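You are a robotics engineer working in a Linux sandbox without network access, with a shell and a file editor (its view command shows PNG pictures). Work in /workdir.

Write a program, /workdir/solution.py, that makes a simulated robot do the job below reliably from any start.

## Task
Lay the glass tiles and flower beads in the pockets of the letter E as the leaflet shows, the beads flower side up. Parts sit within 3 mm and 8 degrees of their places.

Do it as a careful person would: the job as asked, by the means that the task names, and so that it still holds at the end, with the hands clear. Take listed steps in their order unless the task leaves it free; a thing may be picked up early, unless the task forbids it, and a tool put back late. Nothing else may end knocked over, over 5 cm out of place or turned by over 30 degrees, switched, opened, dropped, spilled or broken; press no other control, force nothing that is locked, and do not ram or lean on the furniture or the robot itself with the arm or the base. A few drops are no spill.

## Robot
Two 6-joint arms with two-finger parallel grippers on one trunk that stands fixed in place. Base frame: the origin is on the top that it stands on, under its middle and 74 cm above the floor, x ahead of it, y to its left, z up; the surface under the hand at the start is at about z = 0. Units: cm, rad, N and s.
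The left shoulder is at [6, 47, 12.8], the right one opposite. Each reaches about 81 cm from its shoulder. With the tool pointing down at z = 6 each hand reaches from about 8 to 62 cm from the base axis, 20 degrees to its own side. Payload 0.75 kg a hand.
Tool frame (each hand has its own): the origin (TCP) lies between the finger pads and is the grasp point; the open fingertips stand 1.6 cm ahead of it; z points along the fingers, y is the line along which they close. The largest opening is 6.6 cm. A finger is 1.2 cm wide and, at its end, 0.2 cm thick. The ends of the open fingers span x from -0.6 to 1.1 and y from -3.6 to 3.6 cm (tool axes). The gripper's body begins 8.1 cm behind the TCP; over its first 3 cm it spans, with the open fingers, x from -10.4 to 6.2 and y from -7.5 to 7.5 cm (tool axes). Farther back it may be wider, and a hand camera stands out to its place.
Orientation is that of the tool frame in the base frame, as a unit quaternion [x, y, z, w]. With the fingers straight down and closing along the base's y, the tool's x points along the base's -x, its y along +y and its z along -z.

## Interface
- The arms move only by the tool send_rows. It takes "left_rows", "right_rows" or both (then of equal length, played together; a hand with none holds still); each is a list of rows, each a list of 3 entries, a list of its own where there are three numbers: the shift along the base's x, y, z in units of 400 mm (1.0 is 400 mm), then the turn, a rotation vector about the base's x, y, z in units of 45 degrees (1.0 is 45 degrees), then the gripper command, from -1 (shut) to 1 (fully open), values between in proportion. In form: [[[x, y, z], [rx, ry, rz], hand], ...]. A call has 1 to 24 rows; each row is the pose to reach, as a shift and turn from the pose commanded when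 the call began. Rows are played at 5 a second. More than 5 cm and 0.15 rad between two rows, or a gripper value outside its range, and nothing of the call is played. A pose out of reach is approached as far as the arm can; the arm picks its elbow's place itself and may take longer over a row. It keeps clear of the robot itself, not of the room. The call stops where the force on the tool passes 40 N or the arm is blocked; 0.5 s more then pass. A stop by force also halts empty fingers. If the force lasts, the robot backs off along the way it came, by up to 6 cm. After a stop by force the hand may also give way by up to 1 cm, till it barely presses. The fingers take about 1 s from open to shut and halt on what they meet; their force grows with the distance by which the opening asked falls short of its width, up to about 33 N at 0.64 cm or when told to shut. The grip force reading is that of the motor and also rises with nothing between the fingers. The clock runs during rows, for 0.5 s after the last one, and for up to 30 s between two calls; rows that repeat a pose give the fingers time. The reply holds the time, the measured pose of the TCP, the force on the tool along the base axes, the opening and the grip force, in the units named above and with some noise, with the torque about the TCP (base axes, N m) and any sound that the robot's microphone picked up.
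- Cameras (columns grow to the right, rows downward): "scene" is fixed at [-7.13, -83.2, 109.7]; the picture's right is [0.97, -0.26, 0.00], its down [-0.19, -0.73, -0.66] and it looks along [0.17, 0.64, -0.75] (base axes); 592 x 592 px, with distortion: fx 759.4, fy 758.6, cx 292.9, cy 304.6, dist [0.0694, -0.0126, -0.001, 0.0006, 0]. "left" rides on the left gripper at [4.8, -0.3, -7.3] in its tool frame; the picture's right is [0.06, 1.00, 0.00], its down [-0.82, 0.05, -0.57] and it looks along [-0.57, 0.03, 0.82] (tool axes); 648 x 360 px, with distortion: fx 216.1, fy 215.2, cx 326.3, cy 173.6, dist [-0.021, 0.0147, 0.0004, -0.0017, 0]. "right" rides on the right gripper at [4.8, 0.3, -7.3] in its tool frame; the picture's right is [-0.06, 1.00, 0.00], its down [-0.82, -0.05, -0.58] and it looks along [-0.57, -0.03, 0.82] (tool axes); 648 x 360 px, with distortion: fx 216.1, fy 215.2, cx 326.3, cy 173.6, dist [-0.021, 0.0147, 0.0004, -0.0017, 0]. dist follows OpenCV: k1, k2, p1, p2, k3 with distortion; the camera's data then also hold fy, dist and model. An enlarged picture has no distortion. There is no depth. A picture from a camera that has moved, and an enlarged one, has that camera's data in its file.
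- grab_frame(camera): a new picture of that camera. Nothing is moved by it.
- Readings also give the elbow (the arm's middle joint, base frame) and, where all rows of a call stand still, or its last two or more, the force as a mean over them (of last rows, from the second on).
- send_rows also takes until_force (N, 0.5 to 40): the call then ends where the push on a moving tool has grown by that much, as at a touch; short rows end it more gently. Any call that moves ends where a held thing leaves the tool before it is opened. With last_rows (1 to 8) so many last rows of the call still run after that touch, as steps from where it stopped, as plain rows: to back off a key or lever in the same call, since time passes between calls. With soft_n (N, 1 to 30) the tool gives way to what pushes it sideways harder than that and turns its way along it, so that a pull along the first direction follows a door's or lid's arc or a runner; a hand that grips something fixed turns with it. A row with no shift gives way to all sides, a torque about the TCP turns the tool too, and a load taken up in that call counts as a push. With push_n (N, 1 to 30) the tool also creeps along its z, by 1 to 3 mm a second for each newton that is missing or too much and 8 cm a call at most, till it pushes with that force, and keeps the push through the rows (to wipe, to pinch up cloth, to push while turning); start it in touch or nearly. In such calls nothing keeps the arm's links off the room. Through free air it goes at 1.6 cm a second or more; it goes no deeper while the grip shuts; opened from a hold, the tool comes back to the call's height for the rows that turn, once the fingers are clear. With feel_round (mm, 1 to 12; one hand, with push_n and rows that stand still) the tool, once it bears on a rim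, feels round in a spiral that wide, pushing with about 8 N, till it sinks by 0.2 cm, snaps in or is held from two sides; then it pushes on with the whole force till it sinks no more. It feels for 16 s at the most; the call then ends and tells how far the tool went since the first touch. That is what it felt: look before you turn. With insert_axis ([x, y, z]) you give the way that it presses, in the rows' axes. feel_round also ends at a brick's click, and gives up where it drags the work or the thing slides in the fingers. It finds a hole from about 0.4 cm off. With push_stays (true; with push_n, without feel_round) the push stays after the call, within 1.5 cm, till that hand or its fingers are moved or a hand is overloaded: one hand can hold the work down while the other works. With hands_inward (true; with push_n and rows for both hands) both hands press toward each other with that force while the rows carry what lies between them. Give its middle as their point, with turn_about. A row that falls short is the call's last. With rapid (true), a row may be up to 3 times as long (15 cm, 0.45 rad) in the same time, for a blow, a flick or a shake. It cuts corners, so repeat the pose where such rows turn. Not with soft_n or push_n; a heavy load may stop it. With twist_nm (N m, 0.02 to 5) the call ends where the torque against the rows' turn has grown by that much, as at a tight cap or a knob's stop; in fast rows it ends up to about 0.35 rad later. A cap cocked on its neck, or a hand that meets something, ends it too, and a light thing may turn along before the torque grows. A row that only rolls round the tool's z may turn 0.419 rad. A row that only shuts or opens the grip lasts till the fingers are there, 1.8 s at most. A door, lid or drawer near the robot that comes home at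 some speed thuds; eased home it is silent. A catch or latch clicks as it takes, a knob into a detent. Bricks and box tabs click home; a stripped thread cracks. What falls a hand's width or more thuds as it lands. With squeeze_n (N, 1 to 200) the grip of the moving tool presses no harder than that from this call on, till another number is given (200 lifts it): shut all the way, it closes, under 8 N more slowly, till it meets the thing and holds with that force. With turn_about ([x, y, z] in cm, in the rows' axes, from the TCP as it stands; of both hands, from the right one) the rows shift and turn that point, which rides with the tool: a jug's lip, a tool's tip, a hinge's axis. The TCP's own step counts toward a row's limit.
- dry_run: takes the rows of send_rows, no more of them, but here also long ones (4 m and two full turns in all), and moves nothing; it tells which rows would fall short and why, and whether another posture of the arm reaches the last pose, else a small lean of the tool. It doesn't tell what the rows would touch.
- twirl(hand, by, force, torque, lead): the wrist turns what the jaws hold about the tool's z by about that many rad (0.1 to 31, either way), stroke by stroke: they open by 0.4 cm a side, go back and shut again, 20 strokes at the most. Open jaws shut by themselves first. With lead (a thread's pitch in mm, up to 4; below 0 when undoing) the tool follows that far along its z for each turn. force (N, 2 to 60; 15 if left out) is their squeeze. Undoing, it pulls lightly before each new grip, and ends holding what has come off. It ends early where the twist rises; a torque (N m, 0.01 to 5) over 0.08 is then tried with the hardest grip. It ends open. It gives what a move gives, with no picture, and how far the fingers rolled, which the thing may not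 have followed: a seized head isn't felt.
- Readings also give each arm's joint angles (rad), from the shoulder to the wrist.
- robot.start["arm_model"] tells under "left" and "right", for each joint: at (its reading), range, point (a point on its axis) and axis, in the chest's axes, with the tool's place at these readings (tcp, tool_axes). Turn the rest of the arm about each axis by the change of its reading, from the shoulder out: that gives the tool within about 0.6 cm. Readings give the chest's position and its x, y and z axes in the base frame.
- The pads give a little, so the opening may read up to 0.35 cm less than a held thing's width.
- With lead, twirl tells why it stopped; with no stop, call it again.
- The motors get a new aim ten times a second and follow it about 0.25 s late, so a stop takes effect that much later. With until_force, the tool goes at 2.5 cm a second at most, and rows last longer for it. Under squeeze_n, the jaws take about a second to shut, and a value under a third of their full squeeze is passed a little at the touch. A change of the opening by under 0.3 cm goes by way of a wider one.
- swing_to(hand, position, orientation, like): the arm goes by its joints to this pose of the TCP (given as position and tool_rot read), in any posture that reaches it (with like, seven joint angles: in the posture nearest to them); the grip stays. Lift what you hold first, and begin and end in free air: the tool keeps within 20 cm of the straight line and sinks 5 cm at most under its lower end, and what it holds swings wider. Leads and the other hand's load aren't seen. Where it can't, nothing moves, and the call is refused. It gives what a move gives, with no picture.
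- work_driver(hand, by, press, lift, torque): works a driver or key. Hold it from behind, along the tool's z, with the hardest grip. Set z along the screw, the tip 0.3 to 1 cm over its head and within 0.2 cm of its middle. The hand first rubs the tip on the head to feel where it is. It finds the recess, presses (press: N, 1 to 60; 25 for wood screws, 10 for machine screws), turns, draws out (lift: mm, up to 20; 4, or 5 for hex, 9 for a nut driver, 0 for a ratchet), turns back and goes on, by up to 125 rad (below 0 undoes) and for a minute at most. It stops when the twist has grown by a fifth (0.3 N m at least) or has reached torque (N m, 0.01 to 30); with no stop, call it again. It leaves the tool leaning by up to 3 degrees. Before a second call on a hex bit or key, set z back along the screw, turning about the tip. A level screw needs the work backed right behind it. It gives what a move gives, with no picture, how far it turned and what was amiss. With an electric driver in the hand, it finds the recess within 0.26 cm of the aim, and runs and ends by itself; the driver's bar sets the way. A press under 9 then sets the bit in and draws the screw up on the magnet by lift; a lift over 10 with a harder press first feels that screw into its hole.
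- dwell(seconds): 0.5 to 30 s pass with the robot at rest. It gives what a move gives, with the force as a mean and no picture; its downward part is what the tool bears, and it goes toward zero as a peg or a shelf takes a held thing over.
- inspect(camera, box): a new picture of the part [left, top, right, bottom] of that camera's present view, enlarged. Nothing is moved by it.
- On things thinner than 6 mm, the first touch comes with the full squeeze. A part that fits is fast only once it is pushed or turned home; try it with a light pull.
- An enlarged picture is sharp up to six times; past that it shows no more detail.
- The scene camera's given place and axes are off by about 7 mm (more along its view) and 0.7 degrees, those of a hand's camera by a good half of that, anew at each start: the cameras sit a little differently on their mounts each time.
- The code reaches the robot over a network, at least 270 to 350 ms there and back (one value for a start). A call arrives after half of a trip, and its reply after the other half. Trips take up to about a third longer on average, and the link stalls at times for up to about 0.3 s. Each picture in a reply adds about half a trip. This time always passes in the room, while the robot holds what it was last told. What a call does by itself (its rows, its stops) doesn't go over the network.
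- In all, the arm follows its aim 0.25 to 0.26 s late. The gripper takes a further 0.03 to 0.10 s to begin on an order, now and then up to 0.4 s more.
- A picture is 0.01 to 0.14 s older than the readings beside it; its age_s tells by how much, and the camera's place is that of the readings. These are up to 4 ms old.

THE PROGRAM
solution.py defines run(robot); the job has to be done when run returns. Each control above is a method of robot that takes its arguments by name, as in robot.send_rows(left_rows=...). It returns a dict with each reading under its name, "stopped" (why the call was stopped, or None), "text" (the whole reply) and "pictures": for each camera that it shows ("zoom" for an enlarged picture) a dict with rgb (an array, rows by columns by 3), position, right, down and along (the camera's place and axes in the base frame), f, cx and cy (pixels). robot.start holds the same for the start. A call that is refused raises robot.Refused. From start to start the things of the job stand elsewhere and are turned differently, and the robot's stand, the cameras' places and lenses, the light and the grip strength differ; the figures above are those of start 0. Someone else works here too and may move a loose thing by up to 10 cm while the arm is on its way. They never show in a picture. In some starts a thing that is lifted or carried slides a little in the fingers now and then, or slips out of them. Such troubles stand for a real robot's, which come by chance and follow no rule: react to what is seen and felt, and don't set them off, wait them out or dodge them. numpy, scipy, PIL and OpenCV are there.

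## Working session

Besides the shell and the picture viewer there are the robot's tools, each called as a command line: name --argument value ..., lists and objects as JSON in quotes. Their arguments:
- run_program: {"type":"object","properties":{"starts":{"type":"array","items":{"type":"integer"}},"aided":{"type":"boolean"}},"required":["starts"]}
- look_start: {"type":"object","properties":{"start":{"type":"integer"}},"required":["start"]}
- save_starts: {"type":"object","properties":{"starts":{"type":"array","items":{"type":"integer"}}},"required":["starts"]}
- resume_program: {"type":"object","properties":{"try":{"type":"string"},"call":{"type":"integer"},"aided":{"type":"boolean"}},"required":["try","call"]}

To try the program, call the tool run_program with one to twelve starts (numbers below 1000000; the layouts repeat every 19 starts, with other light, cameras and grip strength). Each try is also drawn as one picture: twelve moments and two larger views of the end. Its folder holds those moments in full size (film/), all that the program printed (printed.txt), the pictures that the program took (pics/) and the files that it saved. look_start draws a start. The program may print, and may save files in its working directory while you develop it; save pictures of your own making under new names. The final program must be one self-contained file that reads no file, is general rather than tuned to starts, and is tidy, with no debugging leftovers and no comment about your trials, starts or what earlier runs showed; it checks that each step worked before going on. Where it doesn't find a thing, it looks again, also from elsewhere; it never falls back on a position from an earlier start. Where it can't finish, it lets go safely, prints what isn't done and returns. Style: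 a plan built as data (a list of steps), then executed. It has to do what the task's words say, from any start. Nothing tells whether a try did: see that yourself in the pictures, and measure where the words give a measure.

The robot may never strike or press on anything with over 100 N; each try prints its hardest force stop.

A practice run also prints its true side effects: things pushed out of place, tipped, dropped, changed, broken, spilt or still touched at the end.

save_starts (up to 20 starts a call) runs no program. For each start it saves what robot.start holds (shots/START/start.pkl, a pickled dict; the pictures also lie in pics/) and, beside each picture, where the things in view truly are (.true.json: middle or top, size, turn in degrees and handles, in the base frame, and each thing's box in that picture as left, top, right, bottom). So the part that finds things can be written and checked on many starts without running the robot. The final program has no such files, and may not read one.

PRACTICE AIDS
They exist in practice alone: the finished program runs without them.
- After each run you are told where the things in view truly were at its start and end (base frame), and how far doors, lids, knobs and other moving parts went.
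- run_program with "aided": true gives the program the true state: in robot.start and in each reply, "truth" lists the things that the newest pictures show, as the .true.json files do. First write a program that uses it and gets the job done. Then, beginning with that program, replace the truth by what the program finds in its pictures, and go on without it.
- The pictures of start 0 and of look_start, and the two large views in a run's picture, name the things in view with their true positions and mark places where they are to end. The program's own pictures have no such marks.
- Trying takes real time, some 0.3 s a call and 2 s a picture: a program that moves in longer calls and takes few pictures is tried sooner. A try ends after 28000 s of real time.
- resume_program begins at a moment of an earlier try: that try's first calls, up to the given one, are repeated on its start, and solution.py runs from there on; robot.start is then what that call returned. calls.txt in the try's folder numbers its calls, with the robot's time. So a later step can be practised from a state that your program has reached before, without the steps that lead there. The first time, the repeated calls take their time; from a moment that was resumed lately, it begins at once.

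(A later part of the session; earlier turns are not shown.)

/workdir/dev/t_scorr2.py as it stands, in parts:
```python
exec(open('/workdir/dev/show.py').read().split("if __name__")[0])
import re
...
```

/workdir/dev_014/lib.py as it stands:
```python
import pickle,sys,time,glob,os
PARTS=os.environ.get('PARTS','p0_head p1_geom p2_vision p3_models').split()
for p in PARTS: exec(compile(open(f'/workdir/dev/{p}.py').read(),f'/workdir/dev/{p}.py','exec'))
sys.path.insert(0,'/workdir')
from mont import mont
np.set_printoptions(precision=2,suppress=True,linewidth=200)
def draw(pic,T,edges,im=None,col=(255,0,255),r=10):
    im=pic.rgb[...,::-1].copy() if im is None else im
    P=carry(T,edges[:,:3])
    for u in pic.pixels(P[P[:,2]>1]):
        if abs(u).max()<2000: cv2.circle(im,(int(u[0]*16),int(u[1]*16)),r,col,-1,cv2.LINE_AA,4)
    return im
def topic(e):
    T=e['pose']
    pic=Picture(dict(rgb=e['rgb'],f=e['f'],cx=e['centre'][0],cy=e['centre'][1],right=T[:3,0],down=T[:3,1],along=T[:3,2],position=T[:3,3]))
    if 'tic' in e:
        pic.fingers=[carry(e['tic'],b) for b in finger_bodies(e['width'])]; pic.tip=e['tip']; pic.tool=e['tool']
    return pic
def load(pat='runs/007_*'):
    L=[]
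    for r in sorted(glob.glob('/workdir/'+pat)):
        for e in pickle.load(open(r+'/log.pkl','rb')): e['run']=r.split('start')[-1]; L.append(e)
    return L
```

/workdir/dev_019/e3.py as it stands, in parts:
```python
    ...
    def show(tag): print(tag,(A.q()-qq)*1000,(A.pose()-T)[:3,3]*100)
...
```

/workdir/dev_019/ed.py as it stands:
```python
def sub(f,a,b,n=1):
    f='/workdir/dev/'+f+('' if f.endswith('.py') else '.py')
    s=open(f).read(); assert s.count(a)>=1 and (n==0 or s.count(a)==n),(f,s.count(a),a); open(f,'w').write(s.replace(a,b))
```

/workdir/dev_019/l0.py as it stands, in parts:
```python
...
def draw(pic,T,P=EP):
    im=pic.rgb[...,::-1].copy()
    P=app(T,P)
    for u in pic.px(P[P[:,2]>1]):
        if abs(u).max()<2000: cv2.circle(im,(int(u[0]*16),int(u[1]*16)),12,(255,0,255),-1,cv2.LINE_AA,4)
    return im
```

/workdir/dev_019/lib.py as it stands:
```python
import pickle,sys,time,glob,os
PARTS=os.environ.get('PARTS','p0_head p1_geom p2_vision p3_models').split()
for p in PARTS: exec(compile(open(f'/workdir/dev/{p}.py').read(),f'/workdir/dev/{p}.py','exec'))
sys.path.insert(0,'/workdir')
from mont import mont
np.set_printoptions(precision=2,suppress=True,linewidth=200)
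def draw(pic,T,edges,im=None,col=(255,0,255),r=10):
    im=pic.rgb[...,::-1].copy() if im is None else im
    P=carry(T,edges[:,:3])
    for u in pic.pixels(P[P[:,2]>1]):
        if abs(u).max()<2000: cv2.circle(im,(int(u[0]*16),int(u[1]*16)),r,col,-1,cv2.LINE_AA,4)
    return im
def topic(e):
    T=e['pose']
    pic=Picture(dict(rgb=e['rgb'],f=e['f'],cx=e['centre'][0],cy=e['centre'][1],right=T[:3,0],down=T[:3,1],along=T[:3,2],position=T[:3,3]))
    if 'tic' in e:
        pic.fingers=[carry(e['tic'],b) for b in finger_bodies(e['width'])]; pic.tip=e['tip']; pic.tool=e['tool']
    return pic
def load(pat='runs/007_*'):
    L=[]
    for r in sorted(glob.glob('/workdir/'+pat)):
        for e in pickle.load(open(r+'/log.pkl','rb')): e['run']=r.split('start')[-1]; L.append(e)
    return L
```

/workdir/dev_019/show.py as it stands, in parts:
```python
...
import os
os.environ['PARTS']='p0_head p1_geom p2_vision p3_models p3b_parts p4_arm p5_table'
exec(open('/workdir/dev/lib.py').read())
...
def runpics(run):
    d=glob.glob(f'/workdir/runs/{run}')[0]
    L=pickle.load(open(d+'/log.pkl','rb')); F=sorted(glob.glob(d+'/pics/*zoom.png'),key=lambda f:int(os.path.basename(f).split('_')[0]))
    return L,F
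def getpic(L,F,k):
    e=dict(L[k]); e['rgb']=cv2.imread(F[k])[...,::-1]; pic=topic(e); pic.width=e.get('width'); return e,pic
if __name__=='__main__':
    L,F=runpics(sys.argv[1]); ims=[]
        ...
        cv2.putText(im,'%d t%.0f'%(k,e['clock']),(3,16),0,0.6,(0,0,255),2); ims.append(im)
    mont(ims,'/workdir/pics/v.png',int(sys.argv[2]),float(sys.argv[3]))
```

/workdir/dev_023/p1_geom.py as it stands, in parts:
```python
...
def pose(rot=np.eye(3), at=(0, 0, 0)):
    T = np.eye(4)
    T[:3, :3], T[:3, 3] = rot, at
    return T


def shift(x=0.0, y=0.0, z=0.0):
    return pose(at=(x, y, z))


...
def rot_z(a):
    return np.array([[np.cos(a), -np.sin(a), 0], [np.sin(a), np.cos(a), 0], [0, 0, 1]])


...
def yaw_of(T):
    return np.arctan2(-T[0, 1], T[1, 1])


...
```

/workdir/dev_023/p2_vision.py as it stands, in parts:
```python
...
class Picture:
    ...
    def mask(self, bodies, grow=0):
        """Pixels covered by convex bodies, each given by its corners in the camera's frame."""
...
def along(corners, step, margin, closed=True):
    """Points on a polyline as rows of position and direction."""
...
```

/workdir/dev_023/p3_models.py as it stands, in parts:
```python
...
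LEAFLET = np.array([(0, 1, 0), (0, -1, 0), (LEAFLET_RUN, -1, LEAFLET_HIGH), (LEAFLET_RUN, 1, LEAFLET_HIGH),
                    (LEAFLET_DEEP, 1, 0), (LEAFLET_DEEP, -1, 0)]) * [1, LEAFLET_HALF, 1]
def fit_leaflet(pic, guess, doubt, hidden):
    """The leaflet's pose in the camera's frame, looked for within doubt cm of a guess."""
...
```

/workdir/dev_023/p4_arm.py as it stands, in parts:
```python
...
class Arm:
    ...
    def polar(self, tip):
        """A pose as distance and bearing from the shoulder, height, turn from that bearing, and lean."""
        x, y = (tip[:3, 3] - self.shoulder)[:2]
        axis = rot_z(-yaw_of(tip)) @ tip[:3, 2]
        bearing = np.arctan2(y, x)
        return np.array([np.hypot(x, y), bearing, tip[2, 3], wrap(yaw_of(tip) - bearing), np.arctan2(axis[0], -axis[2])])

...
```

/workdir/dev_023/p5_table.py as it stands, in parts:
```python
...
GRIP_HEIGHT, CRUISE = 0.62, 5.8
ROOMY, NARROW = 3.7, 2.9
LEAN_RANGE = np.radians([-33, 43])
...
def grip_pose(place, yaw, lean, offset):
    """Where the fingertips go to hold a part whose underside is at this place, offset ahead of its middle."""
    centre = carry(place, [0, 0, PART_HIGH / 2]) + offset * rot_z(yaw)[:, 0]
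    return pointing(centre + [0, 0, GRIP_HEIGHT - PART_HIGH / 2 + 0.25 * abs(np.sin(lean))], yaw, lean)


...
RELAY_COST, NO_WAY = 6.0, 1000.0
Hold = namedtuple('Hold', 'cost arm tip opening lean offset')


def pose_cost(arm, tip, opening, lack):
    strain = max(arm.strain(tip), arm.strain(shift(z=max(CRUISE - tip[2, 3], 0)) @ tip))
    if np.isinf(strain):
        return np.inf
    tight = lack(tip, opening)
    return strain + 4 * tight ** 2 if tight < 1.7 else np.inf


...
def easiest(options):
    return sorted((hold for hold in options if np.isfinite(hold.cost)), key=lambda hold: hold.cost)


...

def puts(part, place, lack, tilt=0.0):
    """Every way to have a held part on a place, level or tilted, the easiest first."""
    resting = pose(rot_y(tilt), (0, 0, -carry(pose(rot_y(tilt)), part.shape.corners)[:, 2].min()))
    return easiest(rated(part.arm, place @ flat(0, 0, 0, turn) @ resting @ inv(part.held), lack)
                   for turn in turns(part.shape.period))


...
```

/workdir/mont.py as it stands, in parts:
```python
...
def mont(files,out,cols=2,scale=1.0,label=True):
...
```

run_program --starts '[1011,3012,5031,29,1007,34]'

```text
start 1011: the program ran to its end; ended at 91 s after 74 calls; force stops 0; side effects: none; picture: runs/025_start1011/film.png
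truly, at the start (base frame, cm): pocketed ee letter middle [30.7, -1.6, 1.3], turned -93.0 degrees; glass tile middle [15.7, 8.4, 0.6], turned 178.0 degrees; glass tile middle [23.8, 37.2, 0.6], turned 87.0 degrees; glass tile middle [39.7, 16.0, 0.6], turned 177.0 degrees; flower bead middle [23.8, 15.0, 1.0], turned 142.0 degrees; glass tile middle [33.1, 36.2, 0.6], turned -65.0 degrees; glass tile middle [19.3, 26.9, 1.0], turned 122.0 degrees; flower bead middle [38.3, 23.9, 0.6], turned 169.0 degrees; glass tile middle [32.5, 16.7, 1.0], turned -47.0 degrees; glass tile middle [30.5, -15.7, 1.0], turned -20.0 degrees; flower bead middle [15.3, -36.9, 0.6], turned -178.0 degrees; glass tile middle [32.7, -37.1, 0.6], turned 66.0 degrees; glass tile middle [11.1, -30.2, 0.6], turned 146.0 degrees; glass tile middle [15.2, 0.4, 0.6], turned -57.0 degrees; glass tile middle [42.1, -30.6, 0.6], turned -96.0 degrees; glass tile middle [4.9, -13.3, 0.6], turned 143.0 degrees
truly, at the end (base frame, cm): pocketed ee letter middle [30.7, -1.6, 1.3], turned -93.0 degrees; glass tile middle [15.7, 8.4, 0.6], turned 178.0 degrees; glass tile middle [23.8, 37.2, 0.6], turned 87.0 degrees; glass tile middle [39.7, 16.0, 0.6], turned 177.0 degrees; flower bead middle [23.8, 15.0, 1.0], turned 142.0 degrees; glass tile middle [33.1, 36.2, 0.6], turned -65.0 degrees; glass tile middle [19.3, 26.9, 1.0], turned 122.0 degrees; flower bead middle [38.3, 23.9, 0.6], turned 169.0 degrees; glass tile middle [32.5, 16.7, 1.0], turned -47.0 degrees; glass tile middle [30.5, -15.7, 1.0], turned -20.0 degrees; flower bead middle [15.3, -36.9, 0.6], turned -178.0 degrees; glass tile middle [32.7, -37.1, 0.6], turned 66.0 degrees; glass tile middle [11.1, -30.2, 0.6], turned 146.0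 degrees; glass tile middle [15.2, 0.4, 0.6], turned -57.0 degrees; glass tile middle [42.1, -30.6, 0.6], turned -96.0 degrees; glass tile middle [4.9, -13.3, 0.6], turned 143.0 degrees

start 3012: the program ran to its end; ended at 78 s after 44 calls; force stops 0; side effects: none; picture: runs/025_start3012/film.png
truly, at the start (base frame, cm): pocketed ee letter middle [34.0, 11.2, 1.3], turned 96.0 degrees; glass tile middle [25.5, 24.6, 1.0], turned -178.0 degrees; glass tile middle [47.4, 24.7, 0.6], turned -11.0 degrees; glass tile middle [28.1, 37.4, 1.0], turned -13.0 degrees; flower bead middle [37.0, 24.4, 1.0], turned 137.0 degrees; glass tile middle [40.0, 46.2, 0.6], turned -179.0 degrees; glass tile middle [47.1, 41.4, 0.6], turned -3.0 degrees; flower bead middle [34.2, 35.2, 1.0], turned -150.0 degrees; glass tile middle [31.1, 48.3, 0.6], turned -101.0 degrees; glass tile middle [34.6, -21.4, 0.6], turned -68.0 degrees; flower bead middle [45.8, -18.8, 0.6], turned 93.0 degrees; glass tile middle [46.6, 0.4, 0.6], turned -44.0 degrees; glass tile middle [32.6, 0.8, 0.6], turned -87.0 degrees; glass tile middle [57.1, -12.9, 0.6], turned -108.0 degrees; glass tile middle [17.3, 13.9, 0.6], turned 143.0 degrees; glass tile middle [40.3, -13.4, 1.0], turned 167.0 degrees
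truly, at the end (base frame, cm): pocketed ee letter middle [34.0, 11.2, 1.3], turned 96.0 degrees; glass tile middle [25.5, 24.6, 1.0], turned -178.0 degrees; glass tile middle [47.4, 24.7, 0.6], turned -11.0 degrees; glass tile middle [28.1, 37.4, 1.0], turned -13.0 degrees; flower bead middle [37.0, 24.4, 1.0], turned 137.0 degrees; glass tile middle [40.0, 46.2, 0.6], turned -179.0 degrees; glass tile middle [47.1, 41.4, 0.6], turned -3.0 degrees; flower bead middle [34.2, 35.2, 1.0], turned -150.0 degrees; glass tile middle [31.1, 48.3, 0.6], turned -101.0 degrees; glass tile middle [34.6, -21.4, 0.6], turned -68.0 degrees; flower bead middle [45.8, -18.8, 0.6], turned 93.0 degrees; glass tile middle [46.6, 0.4, 0.6], turned -44.0 degrees; glass tile middle [32.6, 0.8, 0.6], turned -87.0 degrees; glass tile middle [57.1, -12.9, 0.6], turned -108.0 degrees; glass tile middle [17.3, 13.9, 0.6], turned 143.0 degrees; glass tile middle [40.3, -13.4, 1.0], turned 167.0 degrees

start 5031: the program ran to its end; ended at 78 s after 44 calls; force stops 0; side effects: none; picture: runs/025_start5031/film.png
truly, at the start (base frame, cm): pocketed ee letter middle [35.0, 0.0, 1.3], turned -90.0 degrees; glass tile middle [50.7, 21.1, 0.6], turned -110.0 degrees; glass tile middle [17.0, 14.7, 0.6], turned -77.0 degrees; glass tile middle [37.0, 33.7, 0.6], turned 98.0 degrees; flower bead middle [40.3, 16.1, 1.0], turned -45.0 degrees; glass tile middle [45.8, 10.3, 0.6], turned -142.0 degrees; glass tile middle [45.7, -11.7, 0.6], turned 69.0 degrees; flower bead middle [29.0, 19.7, 1.0], turned 144.0 degrees; glass tile middle [34.3, 16.2, 1.0], turned -71.0 degrees; glass tile middle [20.2, 3.9, 0.6], turned -171.0 degrees; flower bead middle [25.5,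 -9.4, 0.6], turned -81.0 degrees; glass tile middle [16.1, -3.6, 0.6], turned -97.0 degrees; glass tile middle [39.2, -39.3, 0.6], turned -98.0 degrees; glass tile middle [17.0, -19.9, 0.6], turned -23.0 degrees; glass tile middle [38.7, 9.1, 0.6], turned 83.0 degrees; glass tile middle [19.0, -27.4, 0.6], turned -23.0 degrees
truly, at the end (base frame, cm): pocketed ee letter middle [35.0, 0.0, 1.3], turned -90.0 degrees; glass tile middle [17.0, 14.7, 0.6], turned -77.0 degrees; glass tile middle [37.0, 33.7, 0.6], turned 98.0 degrees; flower bead middle [40.3, 16.1, 1.0], turned -45.0 degrees; glass tile middle [45.8, 10.3, 0.6], turned -142.0 degrees; glass tile middle [45.7, -11.7, 0.6], turned 69.0 degrees; flower bead middle [29.0, 19.7, 1.0], turned 144.0 degrees; glass tile middle [34.3, 16.2, 1.0], turned -71.0 degrees; glass tile middle [20.2, 3.9, 0.6], turned -171.0 degrees; flower bead middle [25.5, -9.4, 0.6], turned -81.0 degrees; glass tile middle [16.1, -3.6, 0.6], turned -97.0 degrees; glass tile middle [39.2, -39.3, 0.6], turned -98.0 degrees; glass tile middle [17.0, -19.9, 0.6], turned -23.0 degrees; glass tile middle [38.7, 9.1, 0.6], turned 83.0 degrees; glass tile middle [19.0, -27.4, 0.6], turned -23.0 degrees; flower bead middle [28.9, -24.6, 1.0], turned 128.0 degrees

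start 29: the program ran to its end; ended at 77 s after 46 calls; force stops 0; side effects: none; picture: runs/025_start29/film.png
truly, at the start (base frame, cm): pocketed ee letter middle [34.0, 11.2, 1.3], turned 96.0 degrees; glass tile middle [25.5, 24.6, 1.0], turned -178.0 degrees; glass tile middle [47.4, 24.7, 0.6], turned -11.0 degrees; glass tile middle [28.1, 37.4, 1.0], turned -13.0 degrees; flower bead middle [37.0, 24.4, 1.0], turned 137.0 degrees; glass tile middle [40.0, 46.2, 0.6], turned -179.0 degrees; glass tile middle [47.1, 41.4, 0.6], turned -3.0 degrees; flower bead middle [34.2, 35.2, 1.0], turned -150.0 degrees; glass tile middle [31.1, 48.3, 0.6], turned -101.0 degrees; glass tile middle [34.6, -21.4, 0.6], turned -68.0 degrees; flower bead middle [45.8, -18.8, 0.6], turned 93.0 degrees; glass tile middle [46.6, 0.4, 0.6], turned -44.0 degrees; glass tile middle [32.6, 0.8, 0.6], turned -87.0 degrees; glass tile middle [57.1, -12.9, 0.6], turned -108.0 degrees; glass tile middle [17.3, 13.9, 0.6], turned 143.0 degrees; glass tile middle [40.3, -13.4, 1.0], turned 167.0 degrees
truly, at the end (base frame, cm): pocketed ee letter middle [34.0, 11.2, 1.3], turned 96.0 degrees; glass tile middle [25.5, 24.6, 1.0], turned -178.0 degrees; glass tile middle [47.4, 24.7, 0.6], turned -11.0 degrees; glass tile middle [28.1, 37.4, 1.0], turned -13.0 degrees; flower bead middle [37.0, 24.4, 1.0], turned 137.0 degrees; glass tile middle [40.0, 46.2, 0.6], turned -179.0 degrees; glass tile middle [47.1, 41.4, 0.6], turned -3.0 degrees; flower bead middle [34.2, 35.2, 1.0], turned -150.0 degrees; glass tile middle [31.1, 48.3, 0.6], turned -101.0 degrees; glass tile middle [34.6, -21.4, 0.6], turned -68.0 degrees; flower bead middle [45.8, -18.8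, 0.6], turned 93.0 degrees; glass tile middle [46.6, 0.4, 0.6], turned -44.0 degrees; glass tile middle [32.6, 0.8, 0.6], turned -87.0 degrees; glass tile middle [57.1, -12.9, 0.6], turned -108.0 degrees; glass tile middle [17.3, 13.9, 0.6], turned 143.0 degrees; glass tile middle [40.3, -13.4, 1.0], turned 167.0 degrees

start 1007: the program ran to its end; ended at 78 s after 44 calls; force stops 0; side effects: none; picture: runs/025_start1007/film.png
truly, at the start (base frame, cm): pocketed ee letter middle [34.9, 6.2, 1.3], turned 92.0 degrees; glass tile middle [49.9, 27.9, 0.6], turned -94.0 degrees; glass tile middle [7.4, 11.8, 0.6], turned 34.0 degrees; glass tile middle [5.3, 30.1, 0.6], turned -34.0 degrees; flower bead middle [40.0, 40.0, 0.6], turned 62.0 degrees; glass tile middle [11.7, 19.4, 0.6], turned -35.0 degrees; glass tile middle [18.7, 10.9, 0.6], turned 106.0 degrees; flower bead middle [41.6, 24.4, 0.6], turned 133.0 degrees; glass tile middle [43.0, -7.3, 0.6], turned -26.0 degrees; glass tile middle [6.0, -14.5, 0.6], turned -180.0 degrees; flower bead middle [9.1, -25.4, 0.6], turned -110.0 degrees; glass tile middle [41.3, -25.3, 0.6], turned 72.0 degrees; glass tile middle [32.6, -34.5, 0.6], turned 47.0 degrees; glass tile middle [43.9, -12.6, 0.6], turned -72.0 degrees; glass tile middle [17.6, 2.8, 0.6], turned 50.0 degrees; glass tile middle [35.8, -23.3, 1.0], turned -179.0 degrees
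truly, at the end (base frame, cm): pocketed ee letter middle [34.9, 6.2, 1.3], turned 92.0 degrees; glass tile middle [49.9, 27.9, 0.6], turned -94.0 degrees; glass tile middle [7.4, 11.8, 0.6], turned 34.0 degrees; glass tile middle [5.3, 30.1, 0.6], turned -34.0 degrees; flower bead middle [40.0, 40.0, 0.6], turned 62.0 degrees; glass tile middle [11.7, 19.4, 0.6], turned -35.0 degrees; glass tile middle [18.7, 10.9, 0.6], turned 106.0 degrees; flower bead middle [41.6, 24.4, 0.6], turned 133.0 degrees; glass tile middle [43.0, -7.3, 0.6], turned -26.0 degrees; glass tile middle [6.0, -14.5, 0.6], turned -180.0 degrees; flower bead middle [9.1, -25.4, 0.6], turned -110.0 degrees; glass tile middle [41.3, -25.3, 0.6], turned 72.0 degrees; glass tile middle [32.6, -34.5, 0.6], turned 47.0 degrees; glass tile middle [43.9, -12.6, 0.6], turned -72.0 degrees; glass tile middle [17.6, 2.8, 0.6], turned 50.0 degrees; glass tile middle [35.8, -23.3, 1.0], turned -179.0 degrees

start 34: the program ran to its end; ended at 76 s after 44 calls; force stops 0; side effects: none; picture: runs/025_start34/film.png
truly, at the start (base frame, cm): pocketed ee letter middle [35.0, 0.0, 1.3], turned -90.0 degrees; glass tile middle [50.7, 21.1, 0.6], turned -110.0 degrees; glass tile middle [17.0, 14.7, 0.6], turned -77.0 degrees; glass tile middle [37.0, 33.7, 0.6], turned 98.0 degrees; flower bead middle [40.3, 16.1, 1.0], turned -45.0 degrees; glass tile middle [45.8, 10.3, 0.6], turned -142.0 degrees; glass tile middle [45.7, -11.7, 0.6], turned 69.0 degrees; flower bead middle [29.0, 19.7, 1.0], turned 144.0 degrees; glass tile middle [34.3, 16.2, 1.0], turned -71.0 degrees; glass tile middle [20.2, 3.9, 0.6], turned -171.0 degrees; flower bead middle [25.5, -9.4, 0.6],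 turned -81.0 degrees; glass tile middle [16.1, -3.6, 0.6], turned -97.0 degrees; glass tile middle [39.2, -39.3, 0.6], turned -98.0 degrees; glass tile middle [17.0, -19.9, 0.6], turned -23.0 degrees; glass tile middle [38.7, 9.1, 0.6], turned 83.0 degrees; glass tile middle [19.0, -27.4, 0.6], turned -23.0 degrees
truly, at the end (base frame, cm): pocketed ee letter middle [35.0, 0.0, 1.3], turned -90.0 degrees; glass tile middle [50.7, 21.1, 0.6], turned -110.0 degrees; glass tile middle [17.0, 14.7, 0.6], turned -77.0 degrees; glass tile middle [37.0, 33.7, 0.6], turned 98.0 degrees; flower bead middle [40.3, 16.1, 1.0], turned -45.0 degrees; glass tile middle [45.8, 10.3, 0.6], turned -142.0 degrees; glass tile middle [45.7, -11.7, 0.6], turned 69.0 degrees; flower bead middle [29.0, 19.7, 1.0], turned 144.0 degrees; glass tile middle [34.3, 16.2, 1.0], turned -71.0 degrees; glass tile middle [20.2, 3.9, 0.6], turned -171.0 degrees; flower bead middle [25.5, -9.4, 0.6], turned -81.0 degrees; glass tile middle [16.1, -3.6, 0.6], turned -97.0 degrees; glass tile middle [39.2, -39.3, 0.6], turned -98.0 degrees; glass tile middle [17.0, -19.9, 0.6], turned -23.0 degrees; glass tile middle [38.7, 9.1, 0.6], turned 83.0 degrees; glass tile middle [19.0, -27.4, 0.6], turned -23.0 degrees
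```

```bash
cd /workdir && grep "LIMIT" runs/025_start1011/log.txt | cut -c12-; cat > dev/t_leaf2.py <<'E'
exec(open('/workdir/dev/show.py').read().split("if __name__")[0])
ims=[]
for d in sorted(glob.glob('/workdir/runs/025_*')):
    L,F=runpics(os.path.basename(d))
    for k in (len(L)-2,len(L)-1):
        e,pic=getpic(L,F,k); im=pic.rgb[...,::-1].copy(); t0=time.time()
        fit=fit_leaflet(pic,inv(pic.pose)@e['leaflet'],12,pic.mask(pic.fingers,3))
        P=pic.pose@fit.pose
        print(d[-10:],k,fit.found,round(fit.share,2),P[:3,3],np.degrees(yaw_of(P)).round(1),'was',e['leaflet'][:2,3],np.degrees(yaw_of(e['leaflet'])).round(1),'letter',(inv(P)@e['letter'])[:2,3],round(time.time()-t0,1))
        draw(pic,inv(pic.pose)@e['leaflet'],along(LEAFLET[:4],0.5,0.1),im,(0,0,255))
        draw(pic,fit.pose,along(LEAFLET[:4],0.5,0.1),im,(0,255,0),16)
        cv2.putText(im,d[-10:],(3,16),0,0.6,(0,0,255),2); ims.append(im)
mont(ims,'/workdir/pics/v.png',4,0.6)
E
python3 dev/t_leaf2.py
```

```text
LIMIT 1.42 0.70 0.00 -32.00 0.00 10.00 the arm woul
LIMIT 0.80 0.70 0.00 -32.00 0.00 10.40 the arm woul
LIMIT 1.42 0.70 0.00 -32.00 3.70 10.00 the arm woul
LIMIT 0.80 0.70 0.00 -32.00 3.70 10.40 the arm woul
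LIMIT 1.42 0.70 0.00 -32.00 6.60 10.00 the arm woul
LIMIT 0.80 0.70 0.00 -32.00 6.60 10.40 the arm woul
LIMIT 1.42 0.70 0.00 -22.00 3.70 10.40 the arm woul
LIMIT 1.42 0.70 0.00 -28.00 3.70 10.00 the arm woul
LIMIT 1.42 0.70 0.00 -38.00 3.70 9.60 the arm woul
LIMIT 1.42 0.70 0.00 -45.00 3.70 9.40 the arm woul
LIMIT 0.00 0.70 0.00 -32.00 3.70 10.20 the arm woul
LIMIT 0.40 0.70 0.00 -32.00 3.70 10.40 the arm woul
LIMIT 1.10 0.70 0.00 -32.00 3.70 10.20 the arm woul
LIMIT 1.57 0.70 0.00 -32.00 3.70 10.20 the arm woul
LIMIT 1.90 0.70 0.00 -32.00 3.70 10.00 the arm woul
LIMIT -0.50 0.70 0.00 -32.00 3.70 10.20 the arm woul
LIMIT 1.42 0.30 0.00 -32.00 3.70 9.80 the arm woul
LIMIT 1.42 1.20 0.00 -32.00 3.70 10.20 the arm woul
LIMIT 1.42 1.80 0.00 -32.00 3.70 10.40 the arm woul
LIMIT 1.42 3.10 0.00 -32.00 3.70 10.80 the arm woul
LIMIT 1.42 5.80 0.00 -32.00 3.70 10.80 the arm woul
LIMIT 1.42 9.00 0.00 -32.00 3.70 0 
LIMIT 1.42 0.70 -0.60 -32.00 3.70 12.20 the arm woul
LIMIT 1.42 0.70 -0.40 -32.00 3.70 11.20 the arm woul
LIMIT 1.42 0.70 -0.20 -32.00 3.70 10.40 the arm woul
LIMIT 1.42 0.70 0.20 -32.00 3.70 10.60 the arm woul
LIMIT 1.42 0.70 0.40 -32.00 3.70 11.60 the arm woul
LIMIT 1.42 0.70 0.60 -32.00 3.70 12.40 the arm woul
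_start1007 10 128 0.84 [49.97  3.19  0.17] 2.5 was [51.11  7.44] 1.6 letter [-15.27   3.64] 0.1
_start1007 11 135 0.82 [49.57  3.2   0.49] 2.1 was [51.11  7.44] 1.6 letter [-14.91   3.51] 0.1
_start1011 10 135 0.73 [45.32  3.98  0.46] -4.7 was [45.94  2.66] -5.3 letter [-14.22  -6.91] 0.1
_start1011 11 123 0.98 [45.48  3.84  0.11] -5.1 was [45.94  2.66] -5.3 letter [-14.32  -6.93] 0.1
25_start29 11 37 0.82 [53.1  14.73  0.  ] 3.7 was [55.47 15.81] 3.0 letter [-19.34  -2.02] 0.1
25_start29 12 163 1.0 [52.81 18.13  0.18] 4.4 was [55.47 15.81] 3.0 letter [-19.36  -5.18] 0.1
_start3012 10 38 0.84 [53.29 13.99  0.  ] 4.1 was [45.77 13.02] 2.0 letter [-19.45  -1.14] 0.1
_start3012 11 163 1.0 [52.76 18.28  0.27] 4.7 was [45.77 13.02] 2.0 letter [-19.29  -5.24] 0.1
25_start34 10 131 0.9 [53.21 -8.15  0.22] -3.7 was [51.22 -7.78] -5.5 letter [-18.32   6.87] 0.1
25_start34 11 137 0.74 [52.87 -7.6   0.45] -4.1 was [51.22 -7.78] -5.5 letter [-18.01   6.17] 0.1
_start5031 10 119 0.91 [53.31 -8.31  0.1 ] -3.7 was [50.16 -8.59] -6.1 letter [-18.29   7.  ] 0.1
_start5031 11 137 0.74 [52.97 -7.67  0.43] -4.1 was [50.16 -8.59] -6.1 letter [-17.97   6.23] 0.1
```

View /workdir/pics/v.png

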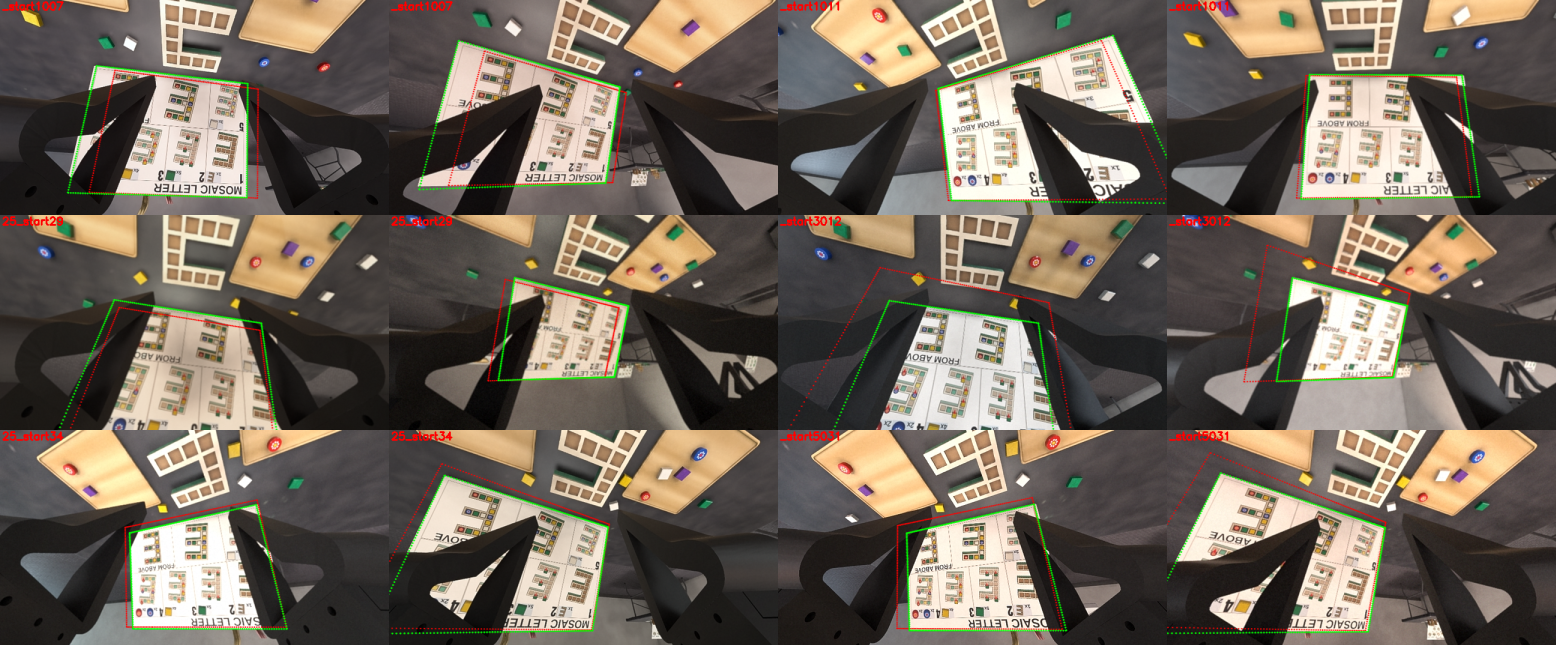

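```bash
cd /workdir && python3 - <<'E'
exec(open('dev/ed.py').read())
# ---- holds
sub('p5_table',"ROOMY, NARROW = 3.7, 2.9","AMPLE, ROOMY, NARROW = 4.5, 3.7, 2.9")
sub('p5_table',"""Hold = namedtuple('Hold', 'cost arm tip opening lean offset')
""","""Hold = namedtuple('Hold', 'cost arm tip opening lean offset askew', defaults=[False])


def over(hold, tip, height):
    \"\"\"A pose on the way down to a hold. An askew one is approached along the fingers.\"\"\"
    ahead = -np.tan(hold.lean) if hold.askew else hold.offset / 2.4
    return shift(*height * rot_z(yaw_of(tip)) @ [ahead, 0, 1]) @ tip
""")
sub('p5_table',"""def puts(part, place, lack, tilt=0.0):""","""def askew_holds(arms, place, lack):
    \"\"\"The last resort very near a shoulder or very far: leaning all the way along the arm, however the part is turned.\"\"\"
    found = []
    for arm, (lean, side), offset in product(arms, ((-0.66, 1), (0.75, -1)), (0, 0.35)):
        tip = grip_pose(place, arm.polar(place)[1], lean, side * offset)
        found.append(Hold(pose_cost(arm, tip, AMPLE, lack) + offset, arm, tip, AMPLE, lean, side * offset, True))
    return easiest(found)


def puts(part, place, lack, tilt=0.0):""")
E
grep -n "def travel" -A12 dev/p6_job.py; grep -n "def go" -A4 dev/p6_job.py; grep -n "def take_stock" -A20 dev/p6_job.py; grep -n "def search" -A24 dev/p6_job.py; grep -n "def fetch" -A22 dev/p6_job.py;  grep -n "def sight_part" -A48 dev/p6_job.py | cut -c1-150; cat dev/inject.py
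```

```text
28:    def travel(self, arm, tip):
29-        """Move to a pose by a free route, if there is one."""
30-        for chain in routes(arm, tip, self.table.obstacles())[:3]:
31-            if arm.can_follow(chain):
32-                arm.follow(chain)
33-                log('   went', arm.side, arm.polar(tip), len(chain), (tip - arm.tip())[:3, 3] * 10)  # DEV
34-                return True
35-        log('   no route', arm.side, arm.polar(tip))  # DEV
36-        return False
37-
38-    def park(self, arm):
39-        rest = arm.from_polar(*REST)
40-        if norm((arm.tip() - rest)[:3, 3]) > 4 and not self.travel(arm, rest):
43:    def go(self, arm, tip):
44-        self.park(self.arms[arm is self.arms[0]])
45-        return self.travel(arm, tip)
46-
47-    def view(self, arms, target, height, turn=0.0, slant=0.0, box=WIDE_BOX):
167:    def take_stock(self):
168-        """Set the scene camera right by the letter, and list the parts that it shows."""
169-        for arm in self.arms:
170-            self.park(arm)
171-        table, pic = self.table, self.scene()
172-        fit = fit_letter(pic, inv(pic.pose) @ table.letter, 3.0, self.hand_mask(pic))
173-        seen = pic.grounded(fit.pose, LETTER_TOP)
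174-        log('scene letter', fit.found, fit.share, deg(inv(table.letter) @ seen))  # DEV
175-        if fit.share > 0.6 and apart(table.letter, seen) < 3.5:
176-            self.scene_error = shift(*(table.letter - seen)[:2, 3])
177-            table.leaflet = self.scene_error @ table.leaflet
178-        self.scenes[1:] = [pic]
179-        for pic in self.scenes[::-1]:
180-            pic.pose = self.scene_error @ pic.pose
181-            self.note_parts(pic)
182-        log('stock', self.scene_error[:2, 3], len(self.table.loose))  # DEV
183-
184-    def note_parts(self, pic, spared=None):
185-        """Bring the list of loose parts up to date with a picture. A spared part stays on it, seen or not."""
186-        table = self.table
187-        view = Overview(pic, 0.9, 0.25, table.covered(pic) | self.hand_mask(pic))
212:    def search(self, colour):
213-        """Look over the table until a loose part of this colour turns up. After a search in vain, the views differ."""
214-        offset, askance = 6 * rot_z(2.4 * self.searches)[0] * bool(self.searches), 0.8 * np.sin(2 * self.searches)
215-        targets = [(self.last_place, 16, turn) for turn in (0, 1.5, -1.5) if self.last_place is not None]
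216-        targets += [(spot + offset, 22, askance) for spot in grid([22, 36, 6, 50], [12, 35, -12, -35], [0])]
217-        targets += [(part.pose[:3, 3], 10, askance) for part in self.table.loose if not part.measured]
218-        self.last_place = None
219-        for number, (target, height, turn) in enumerate(targets):
220-            log('NOTE search', colour, target)  # DEV
221-            try:
222-                self.note_parts(self.view(self.arms, target, height, turn))
223-            except Trouble:
224-                self.recover()
225-            if number % 4 == 0 and not self.listed(colour):
226-                self.note_parts(self.scene())
227-            if self.listed(colour):
228-                return
229-        self.searches += 1
230-        self.empty_spots, self.lost = [], (colour, self.table.letter[:3, 3])
231-        raise Trouble(f'no {colour} part is to be seen')
232-
233-    def measure(self, pic, part, doubt):
234-        """Fit a loose part in a hand's picture. Tells whether it is there and of the colour that it seemed to have."""
235-        hidden, guess = pic.mask(pic.fingers, 2), inv(pic.pose) @ part.pose
236-        if part.measured:
335:    def fetch(self, pocket):
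336-        """Choose a part for a pocket, look at it closely and pick it up."""
337-        if self.lost:
338-            self.find_lost()
339-        part = next((part for part in self.table.loose if part.astray), None) or self.choose(pocket)
340-        if part.astray and part.upright and part.colour == COLOURS[pocket] and self.table.holds(pocket, part.pose):
341-            self.table.loose.remove(part)
342-            return self.table.filled.append(pocket)
343-        part.failures += 1
344-        if not part.astray and not self.look_over(part, pocket):
345-            return
346-        for hold, serves in self.ways(part, pocket)[:8]:
347-            hold.arm.opening = hold.opening
348-            if self.go(hold.arm, shift(*rot_z(yaw_of(hold.tip)) @ [hold.offset, 0, 2.4]) @ hold.tip):
349-                part.shunned.append(yaw_of(hold.tip))
350-                self.reach_round(part, hold)
351-                return self.lift(part, hold.arm, serves and not part.astray)
352-        part.astray = False
353-        raise Trouble('the part is out of reach')
354-
355-    def look_over(self, part, pocket):
356-        """Measure a part and what stands round it from close by. Tells whether it is there and suits the pocket."""
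357-        table, ways, part.measured = self.table, self.ways(part, pocket), False
371:    def sight_part(self, part, hold, doubt):
372-        """Look at a part from between the fingers, and tell where their tips have to go."""
373-        if not self.measure(hold.arm.look(CLOSE_BOX), part, doubt):
374-            raise Trouble('the part is not where it was')
375-        return grip_pose(part.pose, yaw_of(part.pose), hold.lean, hold.offset)
376-
377-    def reach_round(self, part, hold):
378-        """Lower the fingers round a part, looking as they go down. If they rest on something, they are narrowed."""
379-        arm = hold.arm
380-        log('pick', arm.side, part.colour, part.pose[:3, 3], arm.polar(hold.tip), hold.cost, hold.opening, "NOTE offset" * bool(hold.offset))  # D
381-        part.pose = turned_like(part.pose, yaw_of(hold.tip), part.shape.period)
382-        tip = self.sight_part(part, hold, 0.9)
383-        arm.step(shift(z=1.1) @ tip, turn=True)
384-        for opening, leeway in ((hold.opening, 0.13), (NARROW - 0.1, 0.32)):
385-            arm.opening = opening
386-            arm.settle(shift(z=1.0) @ tip, (opening - 2.2) / 5, 0.4, 3)
387-            if (arm.tip() - tip)[2, 3] > 1.45:
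388-                raise Trouble('something is in the way of the fingers')
389-            for _ in range(2):
390-                arm.settle(tip, 0.2, 0.09, 2)
391-                tip = self.sight_part(part, hold, 0.3)
392-                miss = (arm.tip() - tip)[:3, 3]
393-                log('  grip miss', miss * 10)  # DEV
394-                if norm(miss[:2]) < 0.3 and -0.13 < miss[2] < leeway:
395-                    return
396-            log('NOTE second descent')  # DEV
397-        raise Trouble('the fingers do not get round the part')
398-
399-    def lift(self, part, arm, ready):
400-        """Shut the fingers, which squares the part to them, and lift it."""
401-        arm.grip(SHUT)
402-        if arm.width > 2 * PART_HALF + 0.05:
403-            arm.grip(ROOMY)
404-            raise Trouble('the fingers have caught more than the part')
405-        self.table.loose.remove(part)
406-        self.load, part.arm, part.ready, part.failures = part, arm, ready, 0
407-        x, _, z = carry(part.held, [0, 0, PART_HIGH / 2])
408-        part.seen = arm.tip_in_camera @ pose(rot_y(np.pi + part.lean), (x, 0, z)) @ shift(z=-PART_HIGH / 2)
409-        log('  shut', arm.width, deg(pose(rot_y(np.pi)) @ part.held))  # DEV
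410-        arm.step(shift(z=2.5) @ arm.tip())
411-        self.check_load()
412-
413-    def check_load(self):
414-        """Make sure that the part is still held, and see how it sits in the fingers."""
415-        part = self.load
416-        if not part.arm.holding():
417-            raise Trouble('the part is not in the fingers')
418-        pic = part.arm.look(CLOSE_BOX)
419-        fit = fit_held(pic, part.seen, part.shape, pic.mask(pic.fingers, 1))
# practice only: let parts fall or hang on the rim
rng = np.random.default_rng(int(abs(time.time() * 1000)) % 2 ** 31)
INJ = dict(done=set(), mode=None)
_insert, _send, _sight = Job.insert, Arm.send, Job.sight_pocket
def let_fall(arm):
    for g in (2 * 3.0 / 6.6 - 1, -1):
        arm.reading = arm.robot.send_rows(**{arm.side + '_rows': [[[0, 0, 0], [0, 0, 0], g]] * 2})
    arm.width = arm.reading[arm.side + '_grip_width']
    log('NOTE INJECT', INJ['mode'], arm.tip()[:3, 3], arm.width); INJ['mode'] = None
def insert(self, pocket):
    if pocket not in INJ['done']:
        INJ['done'].add(pocket); INJ['mode'] = rng.choice(MODES)
    return _insert(self, pocket)
def send(self, aims, touching=False):
    if INJ['mode'] == 'transit' and len(aims) > 4:
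        _send(self, aims[:rng.integers(2, len(aims))], touching); let_fall(self); raise Trouble('injected slip')
    return _send(self, aims, touching)
def sight(self, pocket, doubt):
    seat, miss = _sight(self, pocket, doubt); arm = self.load.arm if self.load else None
    if INJ['mode'] == 'over':
        a = rng.uniform(0, 6.3); arm.step(self.bringing(seat @ shift(*rng.uniform(0, 1.5) * rot_z(a)[:2, 0]), 2.0)); let_fall(arm); raise Trouble('injected slip')
    if INJ['mode'] == 'rim' and miss[2] < 1.1:
        a = rng.uniform(0, 6.3); arm.step(self.bringing(seat @ shift(*rng.uniform(0.2, 0.45) * rot_z(a)[:2, 0]), 0.6, turn=False))
        log('NOTE INJECT rim'); INJ['mode'] = None
        self.release(2.9); self.table.filled.append(pocket); self.verdicts(arm.look(WIDE_BOX), [pocket])[pocket] or self.confirm(pocket); raise Trouble('injection passed the check')
    return seat, miss
MODES = ['transit', 'over', 'rim', 'rim']
Job.insert, Arm.send, Job.sight_pocket = insert, send, sight
```

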